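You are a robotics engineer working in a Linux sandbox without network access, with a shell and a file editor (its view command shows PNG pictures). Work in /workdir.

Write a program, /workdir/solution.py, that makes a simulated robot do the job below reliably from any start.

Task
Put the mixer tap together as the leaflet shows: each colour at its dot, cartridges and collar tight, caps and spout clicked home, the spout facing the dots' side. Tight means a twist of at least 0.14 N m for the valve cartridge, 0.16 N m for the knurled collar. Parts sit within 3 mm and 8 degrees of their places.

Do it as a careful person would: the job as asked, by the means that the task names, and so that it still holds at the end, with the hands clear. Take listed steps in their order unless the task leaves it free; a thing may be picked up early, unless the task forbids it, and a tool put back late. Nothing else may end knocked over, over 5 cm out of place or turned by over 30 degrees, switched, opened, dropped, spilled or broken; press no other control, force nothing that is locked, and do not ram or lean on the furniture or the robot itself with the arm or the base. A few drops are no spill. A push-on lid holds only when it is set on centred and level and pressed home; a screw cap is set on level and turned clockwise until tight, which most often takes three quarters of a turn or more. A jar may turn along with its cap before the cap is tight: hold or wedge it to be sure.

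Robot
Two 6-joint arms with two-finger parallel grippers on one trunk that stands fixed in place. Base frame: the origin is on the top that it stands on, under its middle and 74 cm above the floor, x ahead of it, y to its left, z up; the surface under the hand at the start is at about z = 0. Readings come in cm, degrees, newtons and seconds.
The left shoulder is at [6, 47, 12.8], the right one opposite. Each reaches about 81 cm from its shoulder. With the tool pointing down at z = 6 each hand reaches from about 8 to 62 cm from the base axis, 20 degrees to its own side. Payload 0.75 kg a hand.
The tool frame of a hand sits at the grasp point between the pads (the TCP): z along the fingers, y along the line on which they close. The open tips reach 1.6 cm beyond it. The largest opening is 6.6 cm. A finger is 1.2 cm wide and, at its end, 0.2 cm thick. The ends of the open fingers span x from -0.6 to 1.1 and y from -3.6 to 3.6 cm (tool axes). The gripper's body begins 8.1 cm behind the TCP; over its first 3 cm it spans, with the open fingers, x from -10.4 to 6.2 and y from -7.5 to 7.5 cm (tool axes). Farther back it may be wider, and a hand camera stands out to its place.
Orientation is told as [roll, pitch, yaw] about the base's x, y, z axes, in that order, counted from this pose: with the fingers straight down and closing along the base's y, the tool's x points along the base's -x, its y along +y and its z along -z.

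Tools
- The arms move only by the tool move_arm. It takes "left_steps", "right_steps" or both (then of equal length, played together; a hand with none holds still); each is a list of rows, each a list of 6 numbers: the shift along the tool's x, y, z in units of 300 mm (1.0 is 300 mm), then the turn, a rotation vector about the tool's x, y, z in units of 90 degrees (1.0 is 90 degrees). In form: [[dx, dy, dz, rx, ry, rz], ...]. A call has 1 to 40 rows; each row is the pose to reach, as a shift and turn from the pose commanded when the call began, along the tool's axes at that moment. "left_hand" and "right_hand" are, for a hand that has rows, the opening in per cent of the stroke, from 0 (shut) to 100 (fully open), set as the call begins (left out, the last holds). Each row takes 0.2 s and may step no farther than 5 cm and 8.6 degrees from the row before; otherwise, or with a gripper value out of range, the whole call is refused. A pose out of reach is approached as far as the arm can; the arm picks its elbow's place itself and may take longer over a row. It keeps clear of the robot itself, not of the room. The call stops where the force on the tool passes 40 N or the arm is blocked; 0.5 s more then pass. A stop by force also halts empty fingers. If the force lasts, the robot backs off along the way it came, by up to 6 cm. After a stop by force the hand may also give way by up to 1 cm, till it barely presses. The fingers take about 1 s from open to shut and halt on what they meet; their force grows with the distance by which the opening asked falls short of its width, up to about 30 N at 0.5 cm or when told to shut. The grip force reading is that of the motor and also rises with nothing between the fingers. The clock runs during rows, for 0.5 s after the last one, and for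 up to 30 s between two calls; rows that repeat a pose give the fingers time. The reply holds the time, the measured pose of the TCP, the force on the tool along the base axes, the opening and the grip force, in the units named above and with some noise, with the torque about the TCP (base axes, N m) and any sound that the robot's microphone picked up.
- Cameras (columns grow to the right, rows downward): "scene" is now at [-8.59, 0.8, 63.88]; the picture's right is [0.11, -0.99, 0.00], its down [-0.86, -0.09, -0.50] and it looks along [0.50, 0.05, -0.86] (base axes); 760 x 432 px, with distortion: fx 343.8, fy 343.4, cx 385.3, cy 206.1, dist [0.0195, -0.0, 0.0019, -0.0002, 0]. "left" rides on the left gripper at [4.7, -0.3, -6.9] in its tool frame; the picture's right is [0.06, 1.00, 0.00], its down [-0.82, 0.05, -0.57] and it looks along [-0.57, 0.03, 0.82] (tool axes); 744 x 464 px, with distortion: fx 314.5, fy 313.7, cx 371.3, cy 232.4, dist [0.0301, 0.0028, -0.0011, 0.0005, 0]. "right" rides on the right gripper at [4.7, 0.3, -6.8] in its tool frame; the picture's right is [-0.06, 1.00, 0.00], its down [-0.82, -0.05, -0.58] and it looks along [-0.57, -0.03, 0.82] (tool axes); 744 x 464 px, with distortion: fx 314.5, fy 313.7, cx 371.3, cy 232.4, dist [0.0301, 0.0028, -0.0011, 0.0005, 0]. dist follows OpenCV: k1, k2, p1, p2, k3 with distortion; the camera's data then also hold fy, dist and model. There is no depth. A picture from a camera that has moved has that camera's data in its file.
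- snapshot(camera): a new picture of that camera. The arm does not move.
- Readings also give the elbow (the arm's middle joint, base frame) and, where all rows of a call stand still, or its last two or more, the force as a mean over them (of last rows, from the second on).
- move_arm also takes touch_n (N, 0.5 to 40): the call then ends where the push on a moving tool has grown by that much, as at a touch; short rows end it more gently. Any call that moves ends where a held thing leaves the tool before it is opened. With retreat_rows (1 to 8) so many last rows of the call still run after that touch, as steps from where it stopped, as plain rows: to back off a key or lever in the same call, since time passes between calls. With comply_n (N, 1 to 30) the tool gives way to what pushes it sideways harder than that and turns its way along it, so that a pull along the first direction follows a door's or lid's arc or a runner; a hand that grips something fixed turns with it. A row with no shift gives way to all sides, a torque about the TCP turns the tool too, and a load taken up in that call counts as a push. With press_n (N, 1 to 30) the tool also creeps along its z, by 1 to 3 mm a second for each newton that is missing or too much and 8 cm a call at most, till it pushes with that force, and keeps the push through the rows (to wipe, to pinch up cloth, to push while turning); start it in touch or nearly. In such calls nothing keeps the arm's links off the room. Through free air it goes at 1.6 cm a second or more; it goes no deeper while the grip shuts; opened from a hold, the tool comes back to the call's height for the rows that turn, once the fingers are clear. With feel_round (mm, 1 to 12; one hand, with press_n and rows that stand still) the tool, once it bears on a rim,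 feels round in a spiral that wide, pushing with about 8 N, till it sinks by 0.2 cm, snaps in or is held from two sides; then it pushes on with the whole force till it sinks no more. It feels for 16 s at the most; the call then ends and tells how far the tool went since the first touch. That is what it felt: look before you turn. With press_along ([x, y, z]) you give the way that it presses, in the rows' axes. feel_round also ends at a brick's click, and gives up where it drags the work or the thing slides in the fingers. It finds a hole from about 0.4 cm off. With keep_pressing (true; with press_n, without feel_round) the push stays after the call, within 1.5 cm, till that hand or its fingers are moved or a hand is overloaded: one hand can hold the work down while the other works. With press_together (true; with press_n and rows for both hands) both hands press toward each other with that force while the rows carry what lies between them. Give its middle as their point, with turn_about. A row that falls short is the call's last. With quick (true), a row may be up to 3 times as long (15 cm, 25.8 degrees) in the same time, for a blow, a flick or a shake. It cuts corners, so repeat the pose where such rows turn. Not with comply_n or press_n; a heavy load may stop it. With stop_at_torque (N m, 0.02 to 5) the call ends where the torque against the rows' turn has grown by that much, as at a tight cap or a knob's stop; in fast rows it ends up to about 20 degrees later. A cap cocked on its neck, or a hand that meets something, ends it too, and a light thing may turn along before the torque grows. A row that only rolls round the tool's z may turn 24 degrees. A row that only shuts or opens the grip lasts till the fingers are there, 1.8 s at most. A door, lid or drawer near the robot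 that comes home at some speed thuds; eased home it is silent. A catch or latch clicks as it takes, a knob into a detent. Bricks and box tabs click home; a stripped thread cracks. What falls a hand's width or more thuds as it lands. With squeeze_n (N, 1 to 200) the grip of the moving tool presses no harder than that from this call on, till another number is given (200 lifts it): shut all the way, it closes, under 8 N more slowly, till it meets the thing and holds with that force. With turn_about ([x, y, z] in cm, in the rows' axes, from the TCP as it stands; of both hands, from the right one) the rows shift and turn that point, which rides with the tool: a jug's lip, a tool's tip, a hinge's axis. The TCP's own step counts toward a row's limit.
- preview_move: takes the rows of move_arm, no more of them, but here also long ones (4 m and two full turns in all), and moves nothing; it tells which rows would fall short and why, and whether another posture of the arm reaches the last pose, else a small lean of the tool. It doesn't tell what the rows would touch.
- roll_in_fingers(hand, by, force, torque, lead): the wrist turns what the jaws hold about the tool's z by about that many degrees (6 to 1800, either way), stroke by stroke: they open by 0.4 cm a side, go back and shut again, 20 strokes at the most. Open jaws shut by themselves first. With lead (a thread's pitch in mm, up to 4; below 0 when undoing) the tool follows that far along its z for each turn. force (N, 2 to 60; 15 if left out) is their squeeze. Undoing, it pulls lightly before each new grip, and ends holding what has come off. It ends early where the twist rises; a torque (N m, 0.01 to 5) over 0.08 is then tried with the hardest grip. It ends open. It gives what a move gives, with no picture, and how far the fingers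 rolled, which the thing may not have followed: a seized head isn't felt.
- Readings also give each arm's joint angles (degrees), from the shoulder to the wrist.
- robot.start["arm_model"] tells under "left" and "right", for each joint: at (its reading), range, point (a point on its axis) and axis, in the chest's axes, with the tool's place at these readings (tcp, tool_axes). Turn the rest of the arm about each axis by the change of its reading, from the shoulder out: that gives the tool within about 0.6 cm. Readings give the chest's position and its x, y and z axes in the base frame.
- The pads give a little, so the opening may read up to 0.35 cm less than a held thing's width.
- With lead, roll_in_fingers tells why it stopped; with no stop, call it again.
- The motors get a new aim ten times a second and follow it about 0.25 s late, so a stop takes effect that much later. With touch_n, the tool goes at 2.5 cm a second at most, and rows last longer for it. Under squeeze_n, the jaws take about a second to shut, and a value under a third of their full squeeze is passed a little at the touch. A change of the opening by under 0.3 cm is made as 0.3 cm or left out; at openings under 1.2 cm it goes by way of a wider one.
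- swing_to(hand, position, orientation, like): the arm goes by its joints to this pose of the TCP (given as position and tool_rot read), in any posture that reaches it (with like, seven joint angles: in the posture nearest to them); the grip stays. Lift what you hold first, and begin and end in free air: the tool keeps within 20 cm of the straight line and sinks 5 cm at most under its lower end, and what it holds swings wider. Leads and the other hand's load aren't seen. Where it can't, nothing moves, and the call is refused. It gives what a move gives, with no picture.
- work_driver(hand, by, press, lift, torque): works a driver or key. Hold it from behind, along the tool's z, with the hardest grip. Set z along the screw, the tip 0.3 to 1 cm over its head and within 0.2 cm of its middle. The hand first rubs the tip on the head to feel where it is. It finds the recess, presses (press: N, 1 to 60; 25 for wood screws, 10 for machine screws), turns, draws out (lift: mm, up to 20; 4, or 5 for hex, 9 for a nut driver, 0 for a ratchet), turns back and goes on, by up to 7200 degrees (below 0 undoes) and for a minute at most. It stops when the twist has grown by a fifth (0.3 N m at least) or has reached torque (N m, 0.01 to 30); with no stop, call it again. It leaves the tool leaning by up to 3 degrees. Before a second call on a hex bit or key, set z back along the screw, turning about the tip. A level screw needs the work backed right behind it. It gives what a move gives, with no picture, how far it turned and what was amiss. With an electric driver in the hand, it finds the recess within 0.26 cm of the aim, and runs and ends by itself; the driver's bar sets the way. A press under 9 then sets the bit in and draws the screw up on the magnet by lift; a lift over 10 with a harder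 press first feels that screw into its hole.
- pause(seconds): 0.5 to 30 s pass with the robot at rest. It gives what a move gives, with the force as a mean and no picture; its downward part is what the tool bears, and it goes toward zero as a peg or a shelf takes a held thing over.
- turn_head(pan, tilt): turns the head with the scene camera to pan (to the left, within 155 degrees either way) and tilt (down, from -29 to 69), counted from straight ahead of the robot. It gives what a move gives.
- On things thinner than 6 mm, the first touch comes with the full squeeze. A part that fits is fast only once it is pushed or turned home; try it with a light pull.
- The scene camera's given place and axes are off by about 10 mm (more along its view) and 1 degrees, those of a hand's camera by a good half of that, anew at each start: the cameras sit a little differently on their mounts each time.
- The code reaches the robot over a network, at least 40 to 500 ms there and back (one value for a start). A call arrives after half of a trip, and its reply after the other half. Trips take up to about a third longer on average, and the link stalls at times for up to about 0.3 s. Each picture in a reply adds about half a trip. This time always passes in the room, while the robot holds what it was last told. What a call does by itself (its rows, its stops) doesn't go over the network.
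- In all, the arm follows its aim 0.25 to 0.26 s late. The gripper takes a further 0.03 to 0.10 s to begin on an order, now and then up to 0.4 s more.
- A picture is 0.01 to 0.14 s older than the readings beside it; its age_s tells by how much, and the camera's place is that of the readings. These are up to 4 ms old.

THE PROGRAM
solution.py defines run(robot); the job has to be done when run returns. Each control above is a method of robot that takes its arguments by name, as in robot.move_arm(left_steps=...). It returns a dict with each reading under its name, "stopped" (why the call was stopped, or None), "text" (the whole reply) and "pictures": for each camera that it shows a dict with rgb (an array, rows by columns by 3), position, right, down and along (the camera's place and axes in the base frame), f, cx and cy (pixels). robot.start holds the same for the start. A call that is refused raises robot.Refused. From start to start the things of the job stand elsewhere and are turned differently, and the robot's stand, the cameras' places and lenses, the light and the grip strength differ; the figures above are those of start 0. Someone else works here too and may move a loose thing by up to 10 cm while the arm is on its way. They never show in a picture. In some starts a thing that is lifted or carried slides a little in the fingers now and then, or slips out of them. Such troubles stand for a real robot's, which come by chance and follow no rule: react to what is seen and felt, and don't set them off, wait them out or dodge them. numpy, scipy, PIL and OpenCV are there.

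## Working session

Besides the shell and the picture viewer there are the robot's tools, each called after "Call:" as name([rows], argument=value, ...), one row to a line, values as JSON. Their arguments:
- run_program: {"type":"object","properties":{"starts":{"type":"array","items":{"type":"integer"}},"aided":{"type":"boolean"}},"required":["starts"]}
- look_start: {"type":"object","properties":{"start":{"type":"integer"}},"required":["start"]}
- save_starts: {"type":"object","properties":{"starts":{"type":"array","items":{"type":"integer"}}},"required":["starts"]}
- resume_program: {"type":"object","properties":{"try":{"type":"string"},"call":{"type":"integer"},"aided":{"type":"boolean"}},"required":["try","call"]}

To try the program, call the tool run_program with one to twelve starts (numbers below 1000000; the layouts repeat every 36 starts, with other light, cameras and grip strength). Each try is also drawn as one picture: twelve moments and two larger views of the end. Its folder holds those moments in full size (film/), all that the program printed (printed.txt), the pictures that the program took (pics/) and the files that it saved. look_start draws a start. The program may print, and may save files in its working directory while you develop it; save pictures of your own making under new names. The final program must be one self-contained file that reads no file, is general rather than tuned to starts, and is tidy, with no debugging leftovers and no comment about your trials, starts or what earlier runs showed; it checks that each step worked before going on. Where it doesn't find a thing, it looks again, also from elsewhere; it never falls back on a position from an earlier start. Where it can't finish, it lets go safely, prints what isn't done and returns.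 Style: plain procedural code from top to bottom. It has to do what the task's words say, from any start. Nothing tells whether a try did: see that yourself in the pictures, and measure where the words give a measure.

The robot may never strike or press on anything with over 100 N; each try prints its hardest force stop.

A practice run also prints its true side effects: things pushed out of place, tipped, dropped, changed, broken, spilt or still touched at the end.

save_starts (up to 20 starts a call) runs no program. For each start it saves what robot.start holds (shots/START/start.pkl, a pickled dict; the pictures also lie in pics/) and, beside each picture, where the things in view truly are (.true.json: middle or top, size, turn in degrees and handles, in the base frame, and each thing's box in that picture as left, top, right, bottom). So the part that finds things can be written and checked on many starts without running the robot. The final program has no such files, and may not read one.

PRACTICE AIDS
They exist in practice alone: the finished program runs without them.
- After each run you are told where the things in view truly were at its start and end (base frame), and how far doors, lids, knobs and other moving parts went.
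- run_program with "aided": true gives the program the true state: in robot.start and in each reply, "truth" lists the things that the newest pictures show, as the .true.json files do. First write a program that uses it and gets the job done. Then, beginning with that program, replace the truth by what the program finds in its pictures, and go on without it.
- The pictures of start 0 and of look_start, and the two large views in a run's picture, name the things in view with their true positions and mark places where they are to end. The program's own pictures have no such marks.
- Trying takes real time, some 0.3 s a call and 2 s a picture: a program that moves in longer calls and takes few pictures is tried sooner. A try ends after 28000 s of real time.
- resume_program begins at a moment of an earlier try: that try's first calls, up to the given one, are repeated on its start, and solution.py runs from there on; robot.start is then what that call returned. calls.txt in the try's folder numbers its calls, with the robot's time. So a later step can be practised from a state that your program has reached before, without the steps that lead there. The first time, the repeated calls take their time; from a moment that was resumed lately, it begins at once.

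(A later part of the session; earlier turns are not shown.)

Call:
run_program(starts=[164,165,166,167,168,169,170,171,172,173,174,175])

```text
start 164: the program ran to its end; ended at 2244 s after 1279 calls; force stops 0; side effects: none; picture: runs/066_start164/film.png
truly, at the start (base frame, cm): seat seal middle [23.0, 10.0, 0.4], turned -101.0 degrees; base ring middle [33.4, 47.7, 0.4], turned -11.0 degrees; valve shroud middle [47.0, 15.2, 1.7], turned -31.0 degrees; cross handle middle [37.5, 27.4, 0.8], turned 87.0 degrees; seat seal middle [49.3, -8.9, 0.4], turned 173.0 degrees; base ring middle [23.7, -12.6, 0.4], turned -56.0 degrees; valve shroud middle [37.2, -23.8, 1.7], turned 151.0 degrees; cross handle middle [17.8, -4.0, 0.8], turned -162.0 degrees; flow strainer middle [13.3, 22.7, 0.4], turned 85.0 degrees; spout bush middle [49.6, -16.0, 0.7], turned -153.0 degrees; spout seal middle [47.6, 8.7, 0.4], turned 28.0 degrees; valve cartridge middle [48.8, 33.4, 1.4], turned -115.0 degrees; index cap middle [9.2, -18.9, 0.6], turned 125.0 degrees; valve cartridge middle [54.4, 40.4, 1.4], turned 146.0 degrees; index cap middle [21.2, 21.2, 0.6], turned 7.0 degrees; knurled collar middle [33.2, 35.7, 0.9], turned -110.0 degrees
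truly, at the end (base frame, cm): base ring middle [34.5, 15.4, 4.8], turned -58.0 degrees; valve shroud middle [34.5, 15.5, 6.9], turned -45.0 degrees; cross handle middle [34.5, 15.5, 9.4], turned 90.0 degrees; base ring middle [34.6, 0.5, 4.8], turned -61.0 degrees; valve shroud middle [34.5, 0.5, 6.9], turned -131.0 degrees; cross handle middle [34.5, 0.5, 9.4], turned 90.0 degrees; index cap middle [34.5, 15.5, 10.9], turned 81.0 degrees; index cap middle [34.5, 0.5, 11.0], turned 22.0 degrees; knurled collar middle [34.5, 8.0, 7.1], turned 165.0 degrees; tap spout middle [30.4, 8.0, 13.2], turned -90.0 degrees

start 165: the program ran to its end; ended at 2434 s after 1228 calls; force stops 0; side effects: none; picture: runs/066_start165/film.png
truly, at the start (base frame, cm): seat seal middle [9.4, 18.4, 0.4], turned -100.0 degrees; base ring middle [25.1, 35.7, 0.4], turned 78.0 degrees; valve shroud middle [17.6, 65.7, 1.7], turned -79.0 degrees; cross handle middle [15.5, 26.5, 0.8], turned 149.0 degrees; seat seal middle [19.4, -0.4, 0.4], turned 14.0 degrees; base ring middle [14.4, 11.2, 0.4], turned 29.0 degrees; valve shroud middle [10.5, -3.6, 1.7], turned 92.0 degrees; cross handle middle [43.4, 11.3, 0.8], turned -112.0 degrees; flow strainer middle [24.3, 22.6, 0.4], turned -102.0 degrees; spout bush middle [22.8, -13.5, 0.7], turned -95.0 degrees; spout seal middle [49.2, 34.4, 0.4], turned -154.0 degrees; valve cartridge middle [40.0, 35.1, 1.4], turned -95.0 degrees; index cap middle [28.8, -3.0, 0.6], turned -54.0 degrees; valve cartridge middle [36.1, 43.1, 2.9], turned -70.0 degrees; index cap middle [21.1, 50.6, 0.6], turned 116.0 degrees; knurled collar middle [28.4, 45.4, 0.9], turned 149.0 degrees
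truly, at the end (base frame, cm): base ring middle [34.6, 30.5, 4.8], turned 31.0 degrees; valve shroud middle [34.6, 30.4, 6.9], turned -122.0 degrees; cross handle middle [34.5, 30.5, 9.4], turned -180.0 degrees; base ring middle [34.6, 15.4, 4.8], turned -30.0 degrees; valve shroud middle [34.5, 15.4, 6.9], turned 62.0 degrees; cross handle middle [34.5, 15.5, 9.4], turned 180.0 degrees; index cap middle [34.5, 30.5, 10.9], turned -38.0 degrees; index cap middle [34.5, 15.5, 10.9], turned 59.0 degrees; knurled collar middle [34.5, 23.0, 7.1], turned 47.0 degrees; tap spout middle [30.4, 23.0, 13.2], turned -90.0 degrees; mixer tap leaflet middle [62.5, 26.6, 13.3], turned -90.0 degrees

start 166: the program ran to its end; ended at 2697 s after 1537 calls; force stops 0; side effects: none; picture: runs/066_start166/film.png
truly, at the start (base frame, cm): seat seal middle [20.4, -0.6, 0.4], turned 33.0 degrees; base ring middle [17.5, 30.5, 0.4], turned -70.0 degrees; valve shroud middle [16.8, 14.8, 1.7], turned 87.0 degrees; cross handle middle [7.1, 8.8, 0.8], turned -3.0 degrees; seat seal middle [37.2, 20.5, 0.4], turned -94.0 degrees; base ring middle [55.6, -9.7, 0.4], turned 113.0 degrees; valve shroud middle [16.1, -10.4, 1.7], turned -85.0 degrees; cross handle middle [15.4, -18.3, 0.8], turned -68.0 degrees; flow strainer middle [14.3, 1.9, 0.4], turned 21.0 degrees; spout bush middle [32.3, -24.3, 0.7], turned -116.0 degrees; spout seal middle [24.8, 53.0, 0.4], turned 98.0 degrees; valve cartridge middle [36.1, 29.4, 1.4], turned -145.0 degrees; index cap middle [26.6, -17.4, 0.6], turned -4.0 degrees; valve cartridge middle [35.7, 40.3, 1.4], turned 105.0 degrees; index cap middle [7.8, 31.3, 0.6], turned 33.0 degrees; knurled collar middle [25.3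, 25.6, 0.9], turned 69.0 degrees
truly, at the end (base frame, cm): base ring middle [29.5, 15.6, 4.8], turned -59.0 degrees; valve shroud middle [29.5, 15.5, 6.9], turned 88.0 degrees; cross handle middle [29.5, 15.5, 9.4], turned 180.0 degrees; base ring middle [29.5, 0.4, 4.8], turned -90.0 degrees; valve shroud middle [29.5, 0.6, 6.9], turned -178.0 degrees; cross handle middle [29.4, 0.5, 9.4], turned -92.0 degrees; index cap middle [29.5, 15.5, 10.9], turned -5.0 degrees; index cap middle [29.5, 0.5, 11.0], turned 32.0 degrees; knurled collar middle [29.5, 8.0, 7.1], turned 71.0 degrees; tap spout middle [25.4, 8.0, 13.2], turned -90.0 degrees; mixer tap leaflet middle [56.7, 17.3, 13.3], turned -91.0 degrees

start 167: the program ran to its end; ended at 2329 s after 1311 calls; force stops 0; side effects: none; picture: runs/066_start167/film.png
truly, at the start (base frame, cm): seat seal middle [26.3, 26.1, 0.4], turned 137.0 degrees; base ring middle [18.9, 20.7, 0.4], turned 70.0 degrees; valve shroud middle [28.6, 35.4, 1.7], turned 152.0 degrees; cross handle middle [5.1, 15.9, 0.8], turned 85.0 degrees; seat seal middle [9.9, -13.4, 0.4], turned 66.0 degrees; base ring middle [34.1, -9.2, 0.4], turned -15.0 degrees; valve shroud middle [18.1, -24.7, 1.7], turned 55.0 degrees; cross handle middle [26.2, -43.4, 0.8], turned -83.0 degrees; flow strainer middle [22.8, 43.6, 0.4], turned 169.0 degrees; spout bush middle [13.4, -2.6, 0.7], turned -58.0 degrees; spout seal middle [41.8, 30.6, 0.4], turned -113.0 degrees; valve cartridge middle [35.3, 10.2, 1.4], turned 46.0 degrees; index cap middle [18.8, -14.3, 0.6], turned 11.0 degrees; valve cartridge middle [33.6, 44.2, 1.4], turned 84.0 degrees; index cap middle [15.6, 3.6, 0.6], turned -128.0 degrees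; knurled collar middle [16.6, 34.1, 0.9], turned -122.0 degrees
truly, at the end (base frame, cm): base ring middle [24.4, 10.6, 4.8], turned 117.0 degrees; valve shroud middle [24.4, 10.5, 6.9], turned 137.0 degrees; cross handle middle [24.5, 10.5, 9.4], turned -1.0 degrees; base ring middle [24.5, -4.5, 4.8], turned -14.0 degrees; valve shroud middle [24.5, -4.5, 6.9], turned 39.0 degrees; cross handle middle [24.5, -4.5, 9.4], turned -90.0 degrees; index cap middle [24.5, 10.5, 11.0], turned 27.0 degrees; index cap middle [24.5, -4.5, 10.9], turned -54.0 degrees; knurled collar middle [24.5, 3.0, 7.1], turned -135.0 degrees; tap spout middle [25.9, -1.4, 13.0], turned 17.0 degrees
Not done: spout at the middle boss

start 168: the program ran to its end; ended at 2068 s after 1118 calls; force stops 0; side effects: none; picture: runs/066_start168/film.png
truly, at the start (base frame, cm): seat seal middle [45.7, 2.0, 0.4], turned 80.0 degrees; base ring middle [60.4, 32.8, 0.4], turned -89.0 degrees; valve shroud middle [46.2, 9.9, 1.7], turned 32.0 degrees; cross handle middle [28.5, 43.1, 0.8], turned -43.0 degrees; seat seal middle [44.5, -2.3, 0.4], turned 129.0 degrees; base ring middle [25.7, -20.4, 0.4], turned -53.0 degrees; valve shroud middle [25.6, -12.0, 1.7], turned 11.0 degrees; cross handle middle [46.3, -35.3, 0.8], turned 79.0 degrees; flow strainer middle [18.7, -12.1, 0.4], turned -48.0 degrees; spout bush middle [20.3, -29.3, 0.7], turned -59.0 degrees; spout seal middle [11.9, 3.9, 0.4], turned 103.0 degrees; valve cartridge middle [48.9, 21.6, 1.4], turned -178.0 degrees; index cap middle [44.5, -10.1, 0.6], turned 89.0 degrees; valve cartridge middle [54.9, 40.3, 1.4], turned 147.0 degrees; index cap middle [34.1, 34.3, 0.6], turned 25.0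 degrees; knurled collar middle [38.3, 40.9, 0.9], turned 95.0 degrees
truly, at the end (base frame, cm): base ring middle [34.5, 10.4, 4.8], turned 120.0 degrees; valve shroud middle [34.6, 10.5, 6.9], turned 30.0 degrees; cross handle middle [34.5, 10.5, 9.4], turned -90.0 degrees; base ring middle [34.5, -4.5, 4.8], turned -61.0 degrees; valve shroud middle [34.5, -4.5, 6.9], turned -1.0 degrees; cross handle middle [34.5, -4.5, 9.4], turned 90.0 degrees; flow strainer middle [22.7, 6.3, 0.4], turned -19.0 degrees; spout bush middle [20.3, -29.3, 0.7], turned -59.0 degrees; spout seal middle [11.9, 3.9, 0.4], turned 103.0 degrees; index cap middle [34.5, 10.5, 10.9], turned 180.0 degrees; index cap middle [34.5, -4.5, 11.0], turned -104.0 degrees; knurled collar middle [38.3, 40.9, 0.9], turned 95.0 degrees; tap spout middle [45.0, -23.5, 7.7], turned 0.0 degrees
Not done: strainer at the middle boss; bush at the middle boss; spout seal at the middle boss; collar at the middle boss; spout at the middle boss

start 169: the program ran to its end; ended at 2439 s after 1305 calls; force stops 0; side effects: none; picture: runs/066_start169/film.png
truly, at the start (base frame, cm): seat seal middle [13.5, 22.4, 0.4], turned 83.0 degrees; base ring middle [9.1, 0.8, 0.4], turned 44.0 degrees; valve shroud middle [50.7, 26.1, 1.7], turned -12.0 degrees; cross handle middle [10.3, 11.6, 0.8], turned 1.0 degrees; seat seal middle [10.6, -12.4, 0.4], turned 108.0 degrees; base ring middle [22.8, -38.7, 0.4], turned -149.0 degrees; valve shroud middle [34.4, -25.3, 1.7], turned 12.0 degrees; cross handle middle [17.6, -6.3, 0.8], turned 103.0 degrees; flow strainer middle [31.0, 17.1, 0.4], turned -108.0 degrees; spout bush middle [10.3, -19.1, 0.7], turned 166.0 degrees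; spout seal middle [2.9, 24.7, 0.4], turned -75.0 degrees; valve cartridge middle [50.5, 18.2, 1.4], turned -57.0 degrees; index cap middle [23.5, -29.0, 0.6], turned 71.0 degrees; valve cartridge middle [44.1, 30.1, 1.4], turned -120.0 degrees; index cap middle [22.6, 12.6, 0.6], turned 37.0 degrees; knurled collar middle [21.1, 32.6, 0.9], turned 65.0 degrees
truly, at the end (base frame, cm): base ring middle [29.4, 5.5, 4.8], turned -30.0 degrees; valve shroud middle [29.5, 5.5, 6.9], turned -11.0 degrees; cross handle middle [29.5, 5.5, 9.4], turned -90.0 degrees; base ring middle [29.5, -9.4, 4.8], turned -134.0 degrees; valve shroud middle [29.4, -9.5, 6.9], turned -91.0 degrees; cross handle middle [29.5, -9.6, 9.4], turned 90.0 degrees; spout seal middle [29.5, -2.0, 7.0], turned -14.0 degrees; index cap middle [29.5, 5.5, 10.9], turned -49.0 degrees; index cap middle [29.5, -9.5, 10.9], turned 31.0 degrees; knurled collar middle [29.5, -2.0, 7.1], turned 115.0 degrees; tap spout middle [25.4, -2.1, 13.2], turned -89.0 degrees; mixer tap leaflet middle [55.2, -11.3, 13.3], turned -85.0 degrees

start 170: the program ran to its end; ended at 2871 s after 1280 calls; force stops 0; side effects: none; picture: runs/066_start170/film.png
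truly, at the start (base frame, cm): seat seal middle [23.7, 50.9, 0.4], turned -31.0 degrees; base ring middle [23.5, 40.9, 0.4], turned 91.0 degrees; valve shroud middle [45.9, 35.5, 1.7], turned -97.0 degrees; cross handle middle [40.5, 11.6, 0.8], turned 122.0 degrees; seat seal middle [20.4, 7.4, 0.4], turned 101.0 degrees; base ring middle [20.7, -21.1, 0.4], turned -170.0 degrees; valve shroud middle [7.0, -31.1, 1.7], turned 68.0 degrees; cross handle middle [15.6, -6.1, 0.8], turned 140.0 degrees; flow strainer middle [42.5, 23.7, 0.4], turned 152.0 degrees; spout bush middle [29.0, -15.0, 0.7], turned -172.0 degrees; spout seal middle [51.1, 42.9, 0.4], turned 60.0 degrees; valve cartridge middle [35.9, 33.3, 1.4], turned -109.0 degrees; index cap middle [14.7, 1.1, 0.6], turned 102.0 degrees; valve cartridge middle [41.2, 43.8, 1.4], turned -42.0 degrees; index cap middle [29.6, 29.3, 0.6], turned 124.0 degrees; knurled collar middle [30.3, 36.4, 0.9], turned 114.0 degrees
truly, at the end (base frame, cm): base ring middle [29.6, 15.4, 4.8], turned 60.0 degrees; valve shroud middle [29.6, 15.5, 6.9], turned -155.0 degrees; cross handle middle [29.5, 15.5, 9.4], turned 89.0 degrees; base ring middle [29.5, 0.5, 4.8], turned 179.0 degrees; valve shroud middle [29.6, 0.5, 6.9], turned 87.0 degrees; cross handle middle [29.5, 0.5, 9.4], turned 0.0 degrees; index cap middle [29.5, 15.5, 10.9], turned -168.0 degrees; index cap middle [29.5, 0.5, 10.9], turned 123.0 degrees; knurled collar middle [29.5, 8.0, 7.1], turned 39.0 degrees; tap spout middle [25.4, 8.1, 13.2], turned -92.0 degrees

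start 171: the program ran to its end; ended at 780 s after 392 calls; force stops 0; side effects: none; picture: runs/066_start171/film.png
truly, at the start (base frame, cm): seat seal middle [38.7, 0.5, 0.4], turned -16.0 degrees; base ring middle [39.1, 41.1, 0.4], turned -158.0 degrees; valve shroud middle [54.4, 35.3, 1.7], turned 93.0 degrees; cross handle middle [51.1, 23.0, 0.8], turned 88.0 degrees; seat seal middle [45.4, -35.7, 0.4], turned -26.0 degrees; base ring middle [20.7, -27.6, 0.4], turned 32.0 degrees; valve shroud middle [14.1, 3.5, 1.7], turned 29.0 degrees; cross handle middle [3.5, -21.2, 0.8], turned -153.0 degrees; flow strainer middle [5.3, -11.9, 0.4], turned 175.0 degrees; spout bush middle [37.0, -6.3, 0.7], turned 179.0 degrees; spout seal middle [13.9, 22.2, 0.4], turned 151.0 degrees; valve cartridge middle [31.4, 16.7, 2.9], turned -62.0 degrees; index cap middle [14.4, -20.6, 0.6], turned 86.0 degrees; valve cartridge middle [32.1, 32.2, 2.9], turned -89.0 degrees; index cap middle [7.0, 7.1, 0.6], turned -146.0 degrees; knurled collar middle [23.0, 25.4, 0.9], turned -35.0 degrees
truly, at the end (base frame, cm): seat seal middle [29.5, 5.5, 4.8], turned -3.0 degrees; base ring middle [39.1, 41.1, 0.4], turned -158.0 degrees; valve shroud middle [54.4, 35.3, 1.7], turned 93.0 degrees; cross handle middle [51.1, 23.0, 0.8], turned 88.0 degrees; seat seal middle [29.7, -9.4, 5.3], turned 120.0 degrees; base ring middle [20.7, -27.6, 0.4], turned 32.0 degrees; valve shroud middle [14.1, 3.5, 1.7], turned 29.0 degrees; cross handle middle [3.5, -21.2, 0.8], turned -153.0 degrees; flow strainer middle [5.3, -11.9, 0.4], turned 175.0 degrees; spout bush middle [37.0, -6.3, 0.7], turned 179.0 degrees; spout seal middle [13.9, 22.2, 0.4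], turned 151.0 degrees; valve cartridge middle [31.4, 16.7, 2.9], turned -62.0 degrees; index cap middle [14.4, -20.6, 0.6], turned 86.0 degrees; valve cartridge middle [32.1, 32.2, 2.9], turned -89.0 degrees; index cap middle [7.0, 7.1, 0.6], turned -146.0 degrees; knurled collar middle [23.0, 25.4, 0.9], turned -35.0 degrees
Not done: seat seal at the blue boss; red cartridge at the red boss; blue cartridge at the blue boss; base ring at the red boss; base ring at the blue boss; shroud at the red boss; shroud at the blue boss; handle at the red boss; handle at the blue boss; red cap at the red boss; blue cap at the blue boss; strainer at the middle boss; bush at the middle boss; spout seal at the middle boss; collar at the middle boss; spout at the middle boss

start 172: the program ran to its end; ended at 2522 s after 1302 calls; force stops 0; side effects: none; picture: runs/066_start172/film.png
truly, at the start (base frame, cm): seat seal middle [6.3, -5.9, 0.4], turned 73.0 degrees; base ring middle [23.9, 48.6, 0.4], turned -94.0 degrees; valve shroud middle [10.2, 0.4, 1.7], turned 64.0 degrees; cross handle middle [21.3, 37.5, 0.8], turned 24.0 degrees; seat seal middle [47.5, -20.3, 0.4], turned -175.0 degrees; base ring middle [27.6, -17.6, 0.4], turned -49.0 degrees; valve shroud middle [18.2, 5.9, 1.7], turned -32.0 degrees; cross handle middle [39.8, -6.6, 0.8], turned -126.0 degrees; flow strainer middle [15.5, 22.4, 0.4], turned 152.0 degrees; spout bush middle [29.0, -39.2, 0.7], turned 49.0 degrees; spout seal middle [31.2, 44.1, 0.4], turned 103.0 degrees; valve cartridge middle [39.5, 7.6, 1.4], turned -29.0 degrees; index cap middle [17.9, -2.4, 0.6], turned 52.0 degrees; valve cartridge middle [35.7, 31.5, 1.4], turned -108.0 degrees; index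 cap middle [0.2, 13.4, 0.6], turned 56.0 degrees; knurled collar middle [29.4, 33.5, 0.9], turned 78.0 degrees
truly, at the end (base frame, cm): base ring middle [29.4, 15.5, 4.8], turned -109.0 degrees; valve shroud middle [29.5, 0.6, 6.9], turned 140.0 degrees; cross handle middle [29.5, 15.5, 9.4], turned 0.0 degrees; base ring middle [29.6, 0.6, 4.8], turned -60.0 degrees; valve shroud middle [29.5, 15.4, 6.9], turned -77.0 degrees; cross handle middle [29.5, 0.5, 9.4], turned 88.0 degrees; index cap middle [29.5, 15.5, 10.9], turned 145.0 degrees; index cap middle [29.5, 0.5, 10.9], turned 101.0 degrees; knurled collar middle [29.5, 8.0, 7.1], turned 80.0 degrees; tap spout middle [25.4, 8.2, 13.2], turned -93.0 degrees

start 173: the program ran to its end; ended at 3154 s after 1580 calls; force stops 0; side effects: none; picture: runs/066_start173/film.png
truly, at the start (base frame, cm): seat seal middle [17.4, 10.2, 0.4], turned -82.0 degrees; base ring middle [11.0, 29.9, 0.4], turned -163.0 degrees; valve shroud middle [47.1, -3.3, 1.7], turned -42.0 degrees; cross handle middle [28.6, 25.4, 0.8], turned -51.0 degrees; seat seal middle [23.3, -6.2, 0.4], turned 68.0 degrees; base ring middle [24.7, 1.2, 0.4], turned -108.0 degrees; valve shroud middle [52.3, -26.4, 1.7], turned 167.0 degrees; cross handle middle [30.3, -23.2, 0.8], turned -69.0 degrees; flow strainer middle [20.4, 24.3, 0.4], turned 136.0 degrees; spout bush middle [44.2, -10.5, 0.7], turned -149.0 degrees; spout seal middle [43.8, 9.4, 0.4], turned -173.0 degrees; valve cartridge middle [49.5, 19.4, 1.4], turned -19.0 degrees; index cap middle [26.9, -16.4, 0.6], turned -2.0 degrees; valve cartridge middle [48.4, 34.6, 1.4], turned -112.0 degrees; index cap middle [24.3, 14.6, 0.6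], turned -174.0 degrees; knurled collar middle [29.9, 34.5, 0.9], turned -151.0 degrees
truly, at the end (base frame, cm): base ring middle [34.5, 10.5, 4.8], turned -160.0 degrees; valve shroud middle [34.5, 10.5, 6.9], turned 23.0 degrees; cross handle middle [34.5, 10.5, 9.4], turned -90.0 degrees; base ring middle [34.6, -4.4, 4.8], turned -79.0 degrees; valve shroud middle [34.6, -4.5, 6.9], turned -102.0 degrees; cross handle middle [34.5, -4.5, 9.4], turned -91.0 degrees; spout seal middle [34.6, 3.1, 6.4], turned -135.0 degrees; index cap middle [34.5, 10.5, 11.0], turned 19.0 degrees; index cap middle [34.5, -4.5, 11.0], turned 174.0 degrees; knurled collar middle [34.5, 3.0, 7.1], turned 106.0 degrees; tap spout middle [17.5, -27.3, 1.2], turned -75.0 degrees
Not done: spout at the middle boss

start 174: the program ran to its end; ended at 2672 s after 1289 calls; force stops 0; side effects: none; picture: runs/066_start174/film.png
truly, at the start (base frame, cm): seat seal middle [18.1, 26.0, 0.4], turned 0.0 degrees; base ring middle [22.8, 12.8, 0.4], turned -163.0 degrees; valve shroud middle [15.1, 9.3, 1.7], turned 76.0 degrees; cross handle middle [22.5, 49.5, 0.8], turned 69.0 degrees; seat seal middle [42.9, 16.0, 0.4], turned -97.0 degrees; base ring middle [15.7, -22.9, 0.4], turned 134.0 degrees; valve shroud middle [27.8, -31.6, 1.7], turned -66.0 degrees; cross handle middle [29.1, -16.5, 0.8], turned 102.0 degrees; flow strainer middle [31.9, 20.4, 0.4], turned 4.0 degrees; spout bush middle [21.5, -0.2, 0.7], turned 39.0 degrees; spout seal middle [47.7, -5.5, 0.4], turned 129.0 degrees; valve cartridge middle [55.2, 29.5, 1.4], turned 168.0 degrees; index cap middle [37.0, -17.9, 0.6], turned 117.0 degrees; valve cartridge middle [54.7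, 37.0, 1.4], turned -150.0 degrees; index cap middle [21.7, 23.9, 0.6], turned 171.0 degrees; knurled collar middle [32.8, 42.9, 0.9], turned -15.0 degrees
truly, at the end (base frame, cm): base ring middle [34.5, 10.5, 4.8], turned -102.0 degrees; valve shroud middle [34.5, 10.5, 6.9], turned 52.0 degrees; cross handle middle [34.5, 10.4, 9.4], turned 1.0 degrees; base ring middle [34.6, -4.5, 4.8], turned 120.0 degrees; valve shroud middle [34.4, -4.5, 6.9], turned -51.0 degrees; cross handle middle [34.5, -4.5, 9.4], turned 87.0 degrees; index cap middle [34.5, 10.5, 10.9], turned -168.0 degrees; index cap middle [34.5, -4.5, 10.9], turned 115.0 degrees; knurled collar middle [34.5, 3.0, 7.1], turned -148.0 degrees; tap spout middle [30.4, 3.2, 13.2], turned -92.0 degrees

start 175: the program ran to its end; ended at 2480 s after 1267 calls; force stops 0; side effects: none; picture: runs/066_start175/film.png
truly, at the start (base frame, cm): seat seal middle [44.3, 39.9, 0.4], turned 88.0 degrees; base ring middle [14.3, 13.4, 0.4], turned -162.0 degrees; valve shroud middle [22.0, 15.3, 1.7], turned 15.0 degrees; cross handle middle [37.2, 20.8, 0.8], turned -151.0 degrees; seat seal middle [24.2, -10.6, 0.4], turned 112.0 degrees; base ring middle [26.4, -31.8, 0.4], turned 148.0 degrees; valve shroud middle [14.7, 1.1, 1.7], turned -109.0 degrees; cross handle middle [28.4, -22.4, 0.8], turned -83.0 degrees; flow strainer middle [28.2, 29.1, 0.4], turned -43.0 degrees; spout bush middle [12.2, -14.8, 0.7], turned -109.0 degrees; spout seal middle [43.3, -6.9, 0.4], turned 6.0 degrees; valve cartridge middle [48.9, 28.7, 1.4], turned 76.0 degrees; index cap middle [34.9, -20.1, 0.6], turned -96.0 degrees; valve cartridge middle [53.9, 32.0, 1.4], turned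 -62.0 degrees; index cap middle [18.3, 23.2, 0.6], turned 48.0 degrees; knurled collar middle [36.2, 29.9, 0.9], turned 118.0 degrees
truly, at the end (base frame, cm): base ring middle [34.6, 5.5, 4.8], turned -58.0 degrees; valve shroud middle [34.6, 5.5, 6.9], turned 32.0 degrees; cross handle middle [34.5, 5.5, 9.4], turned -179.0 degrees; base ring middle [34.5, -9.5, 4.8], turned 161.0 degrees; valve shroud middle [34.6, -9.5, 6.9], turned -62.0 degrees; cross handle middle [34.5, -9.5, 9.4], turned -90.0 degrees; spout seal middle [34.6, -2.0, 7.0], turned -2.0 degrees; index cap middle [34.5, 5.5, 11.0], turned -33.0 degrees; index cap middle [34.5, -9.5, 10.9], turned 32.0 degrees; knurled collar middle [34.5, -2.0, 7.1], turned 76.0 degrees; tap spout middle [30.4, -2.1, 13.2], turned -89.0 degrees; mixer tap leaflet middle [58.8, -11.5, 13.3], turned -93.0 degrees
```

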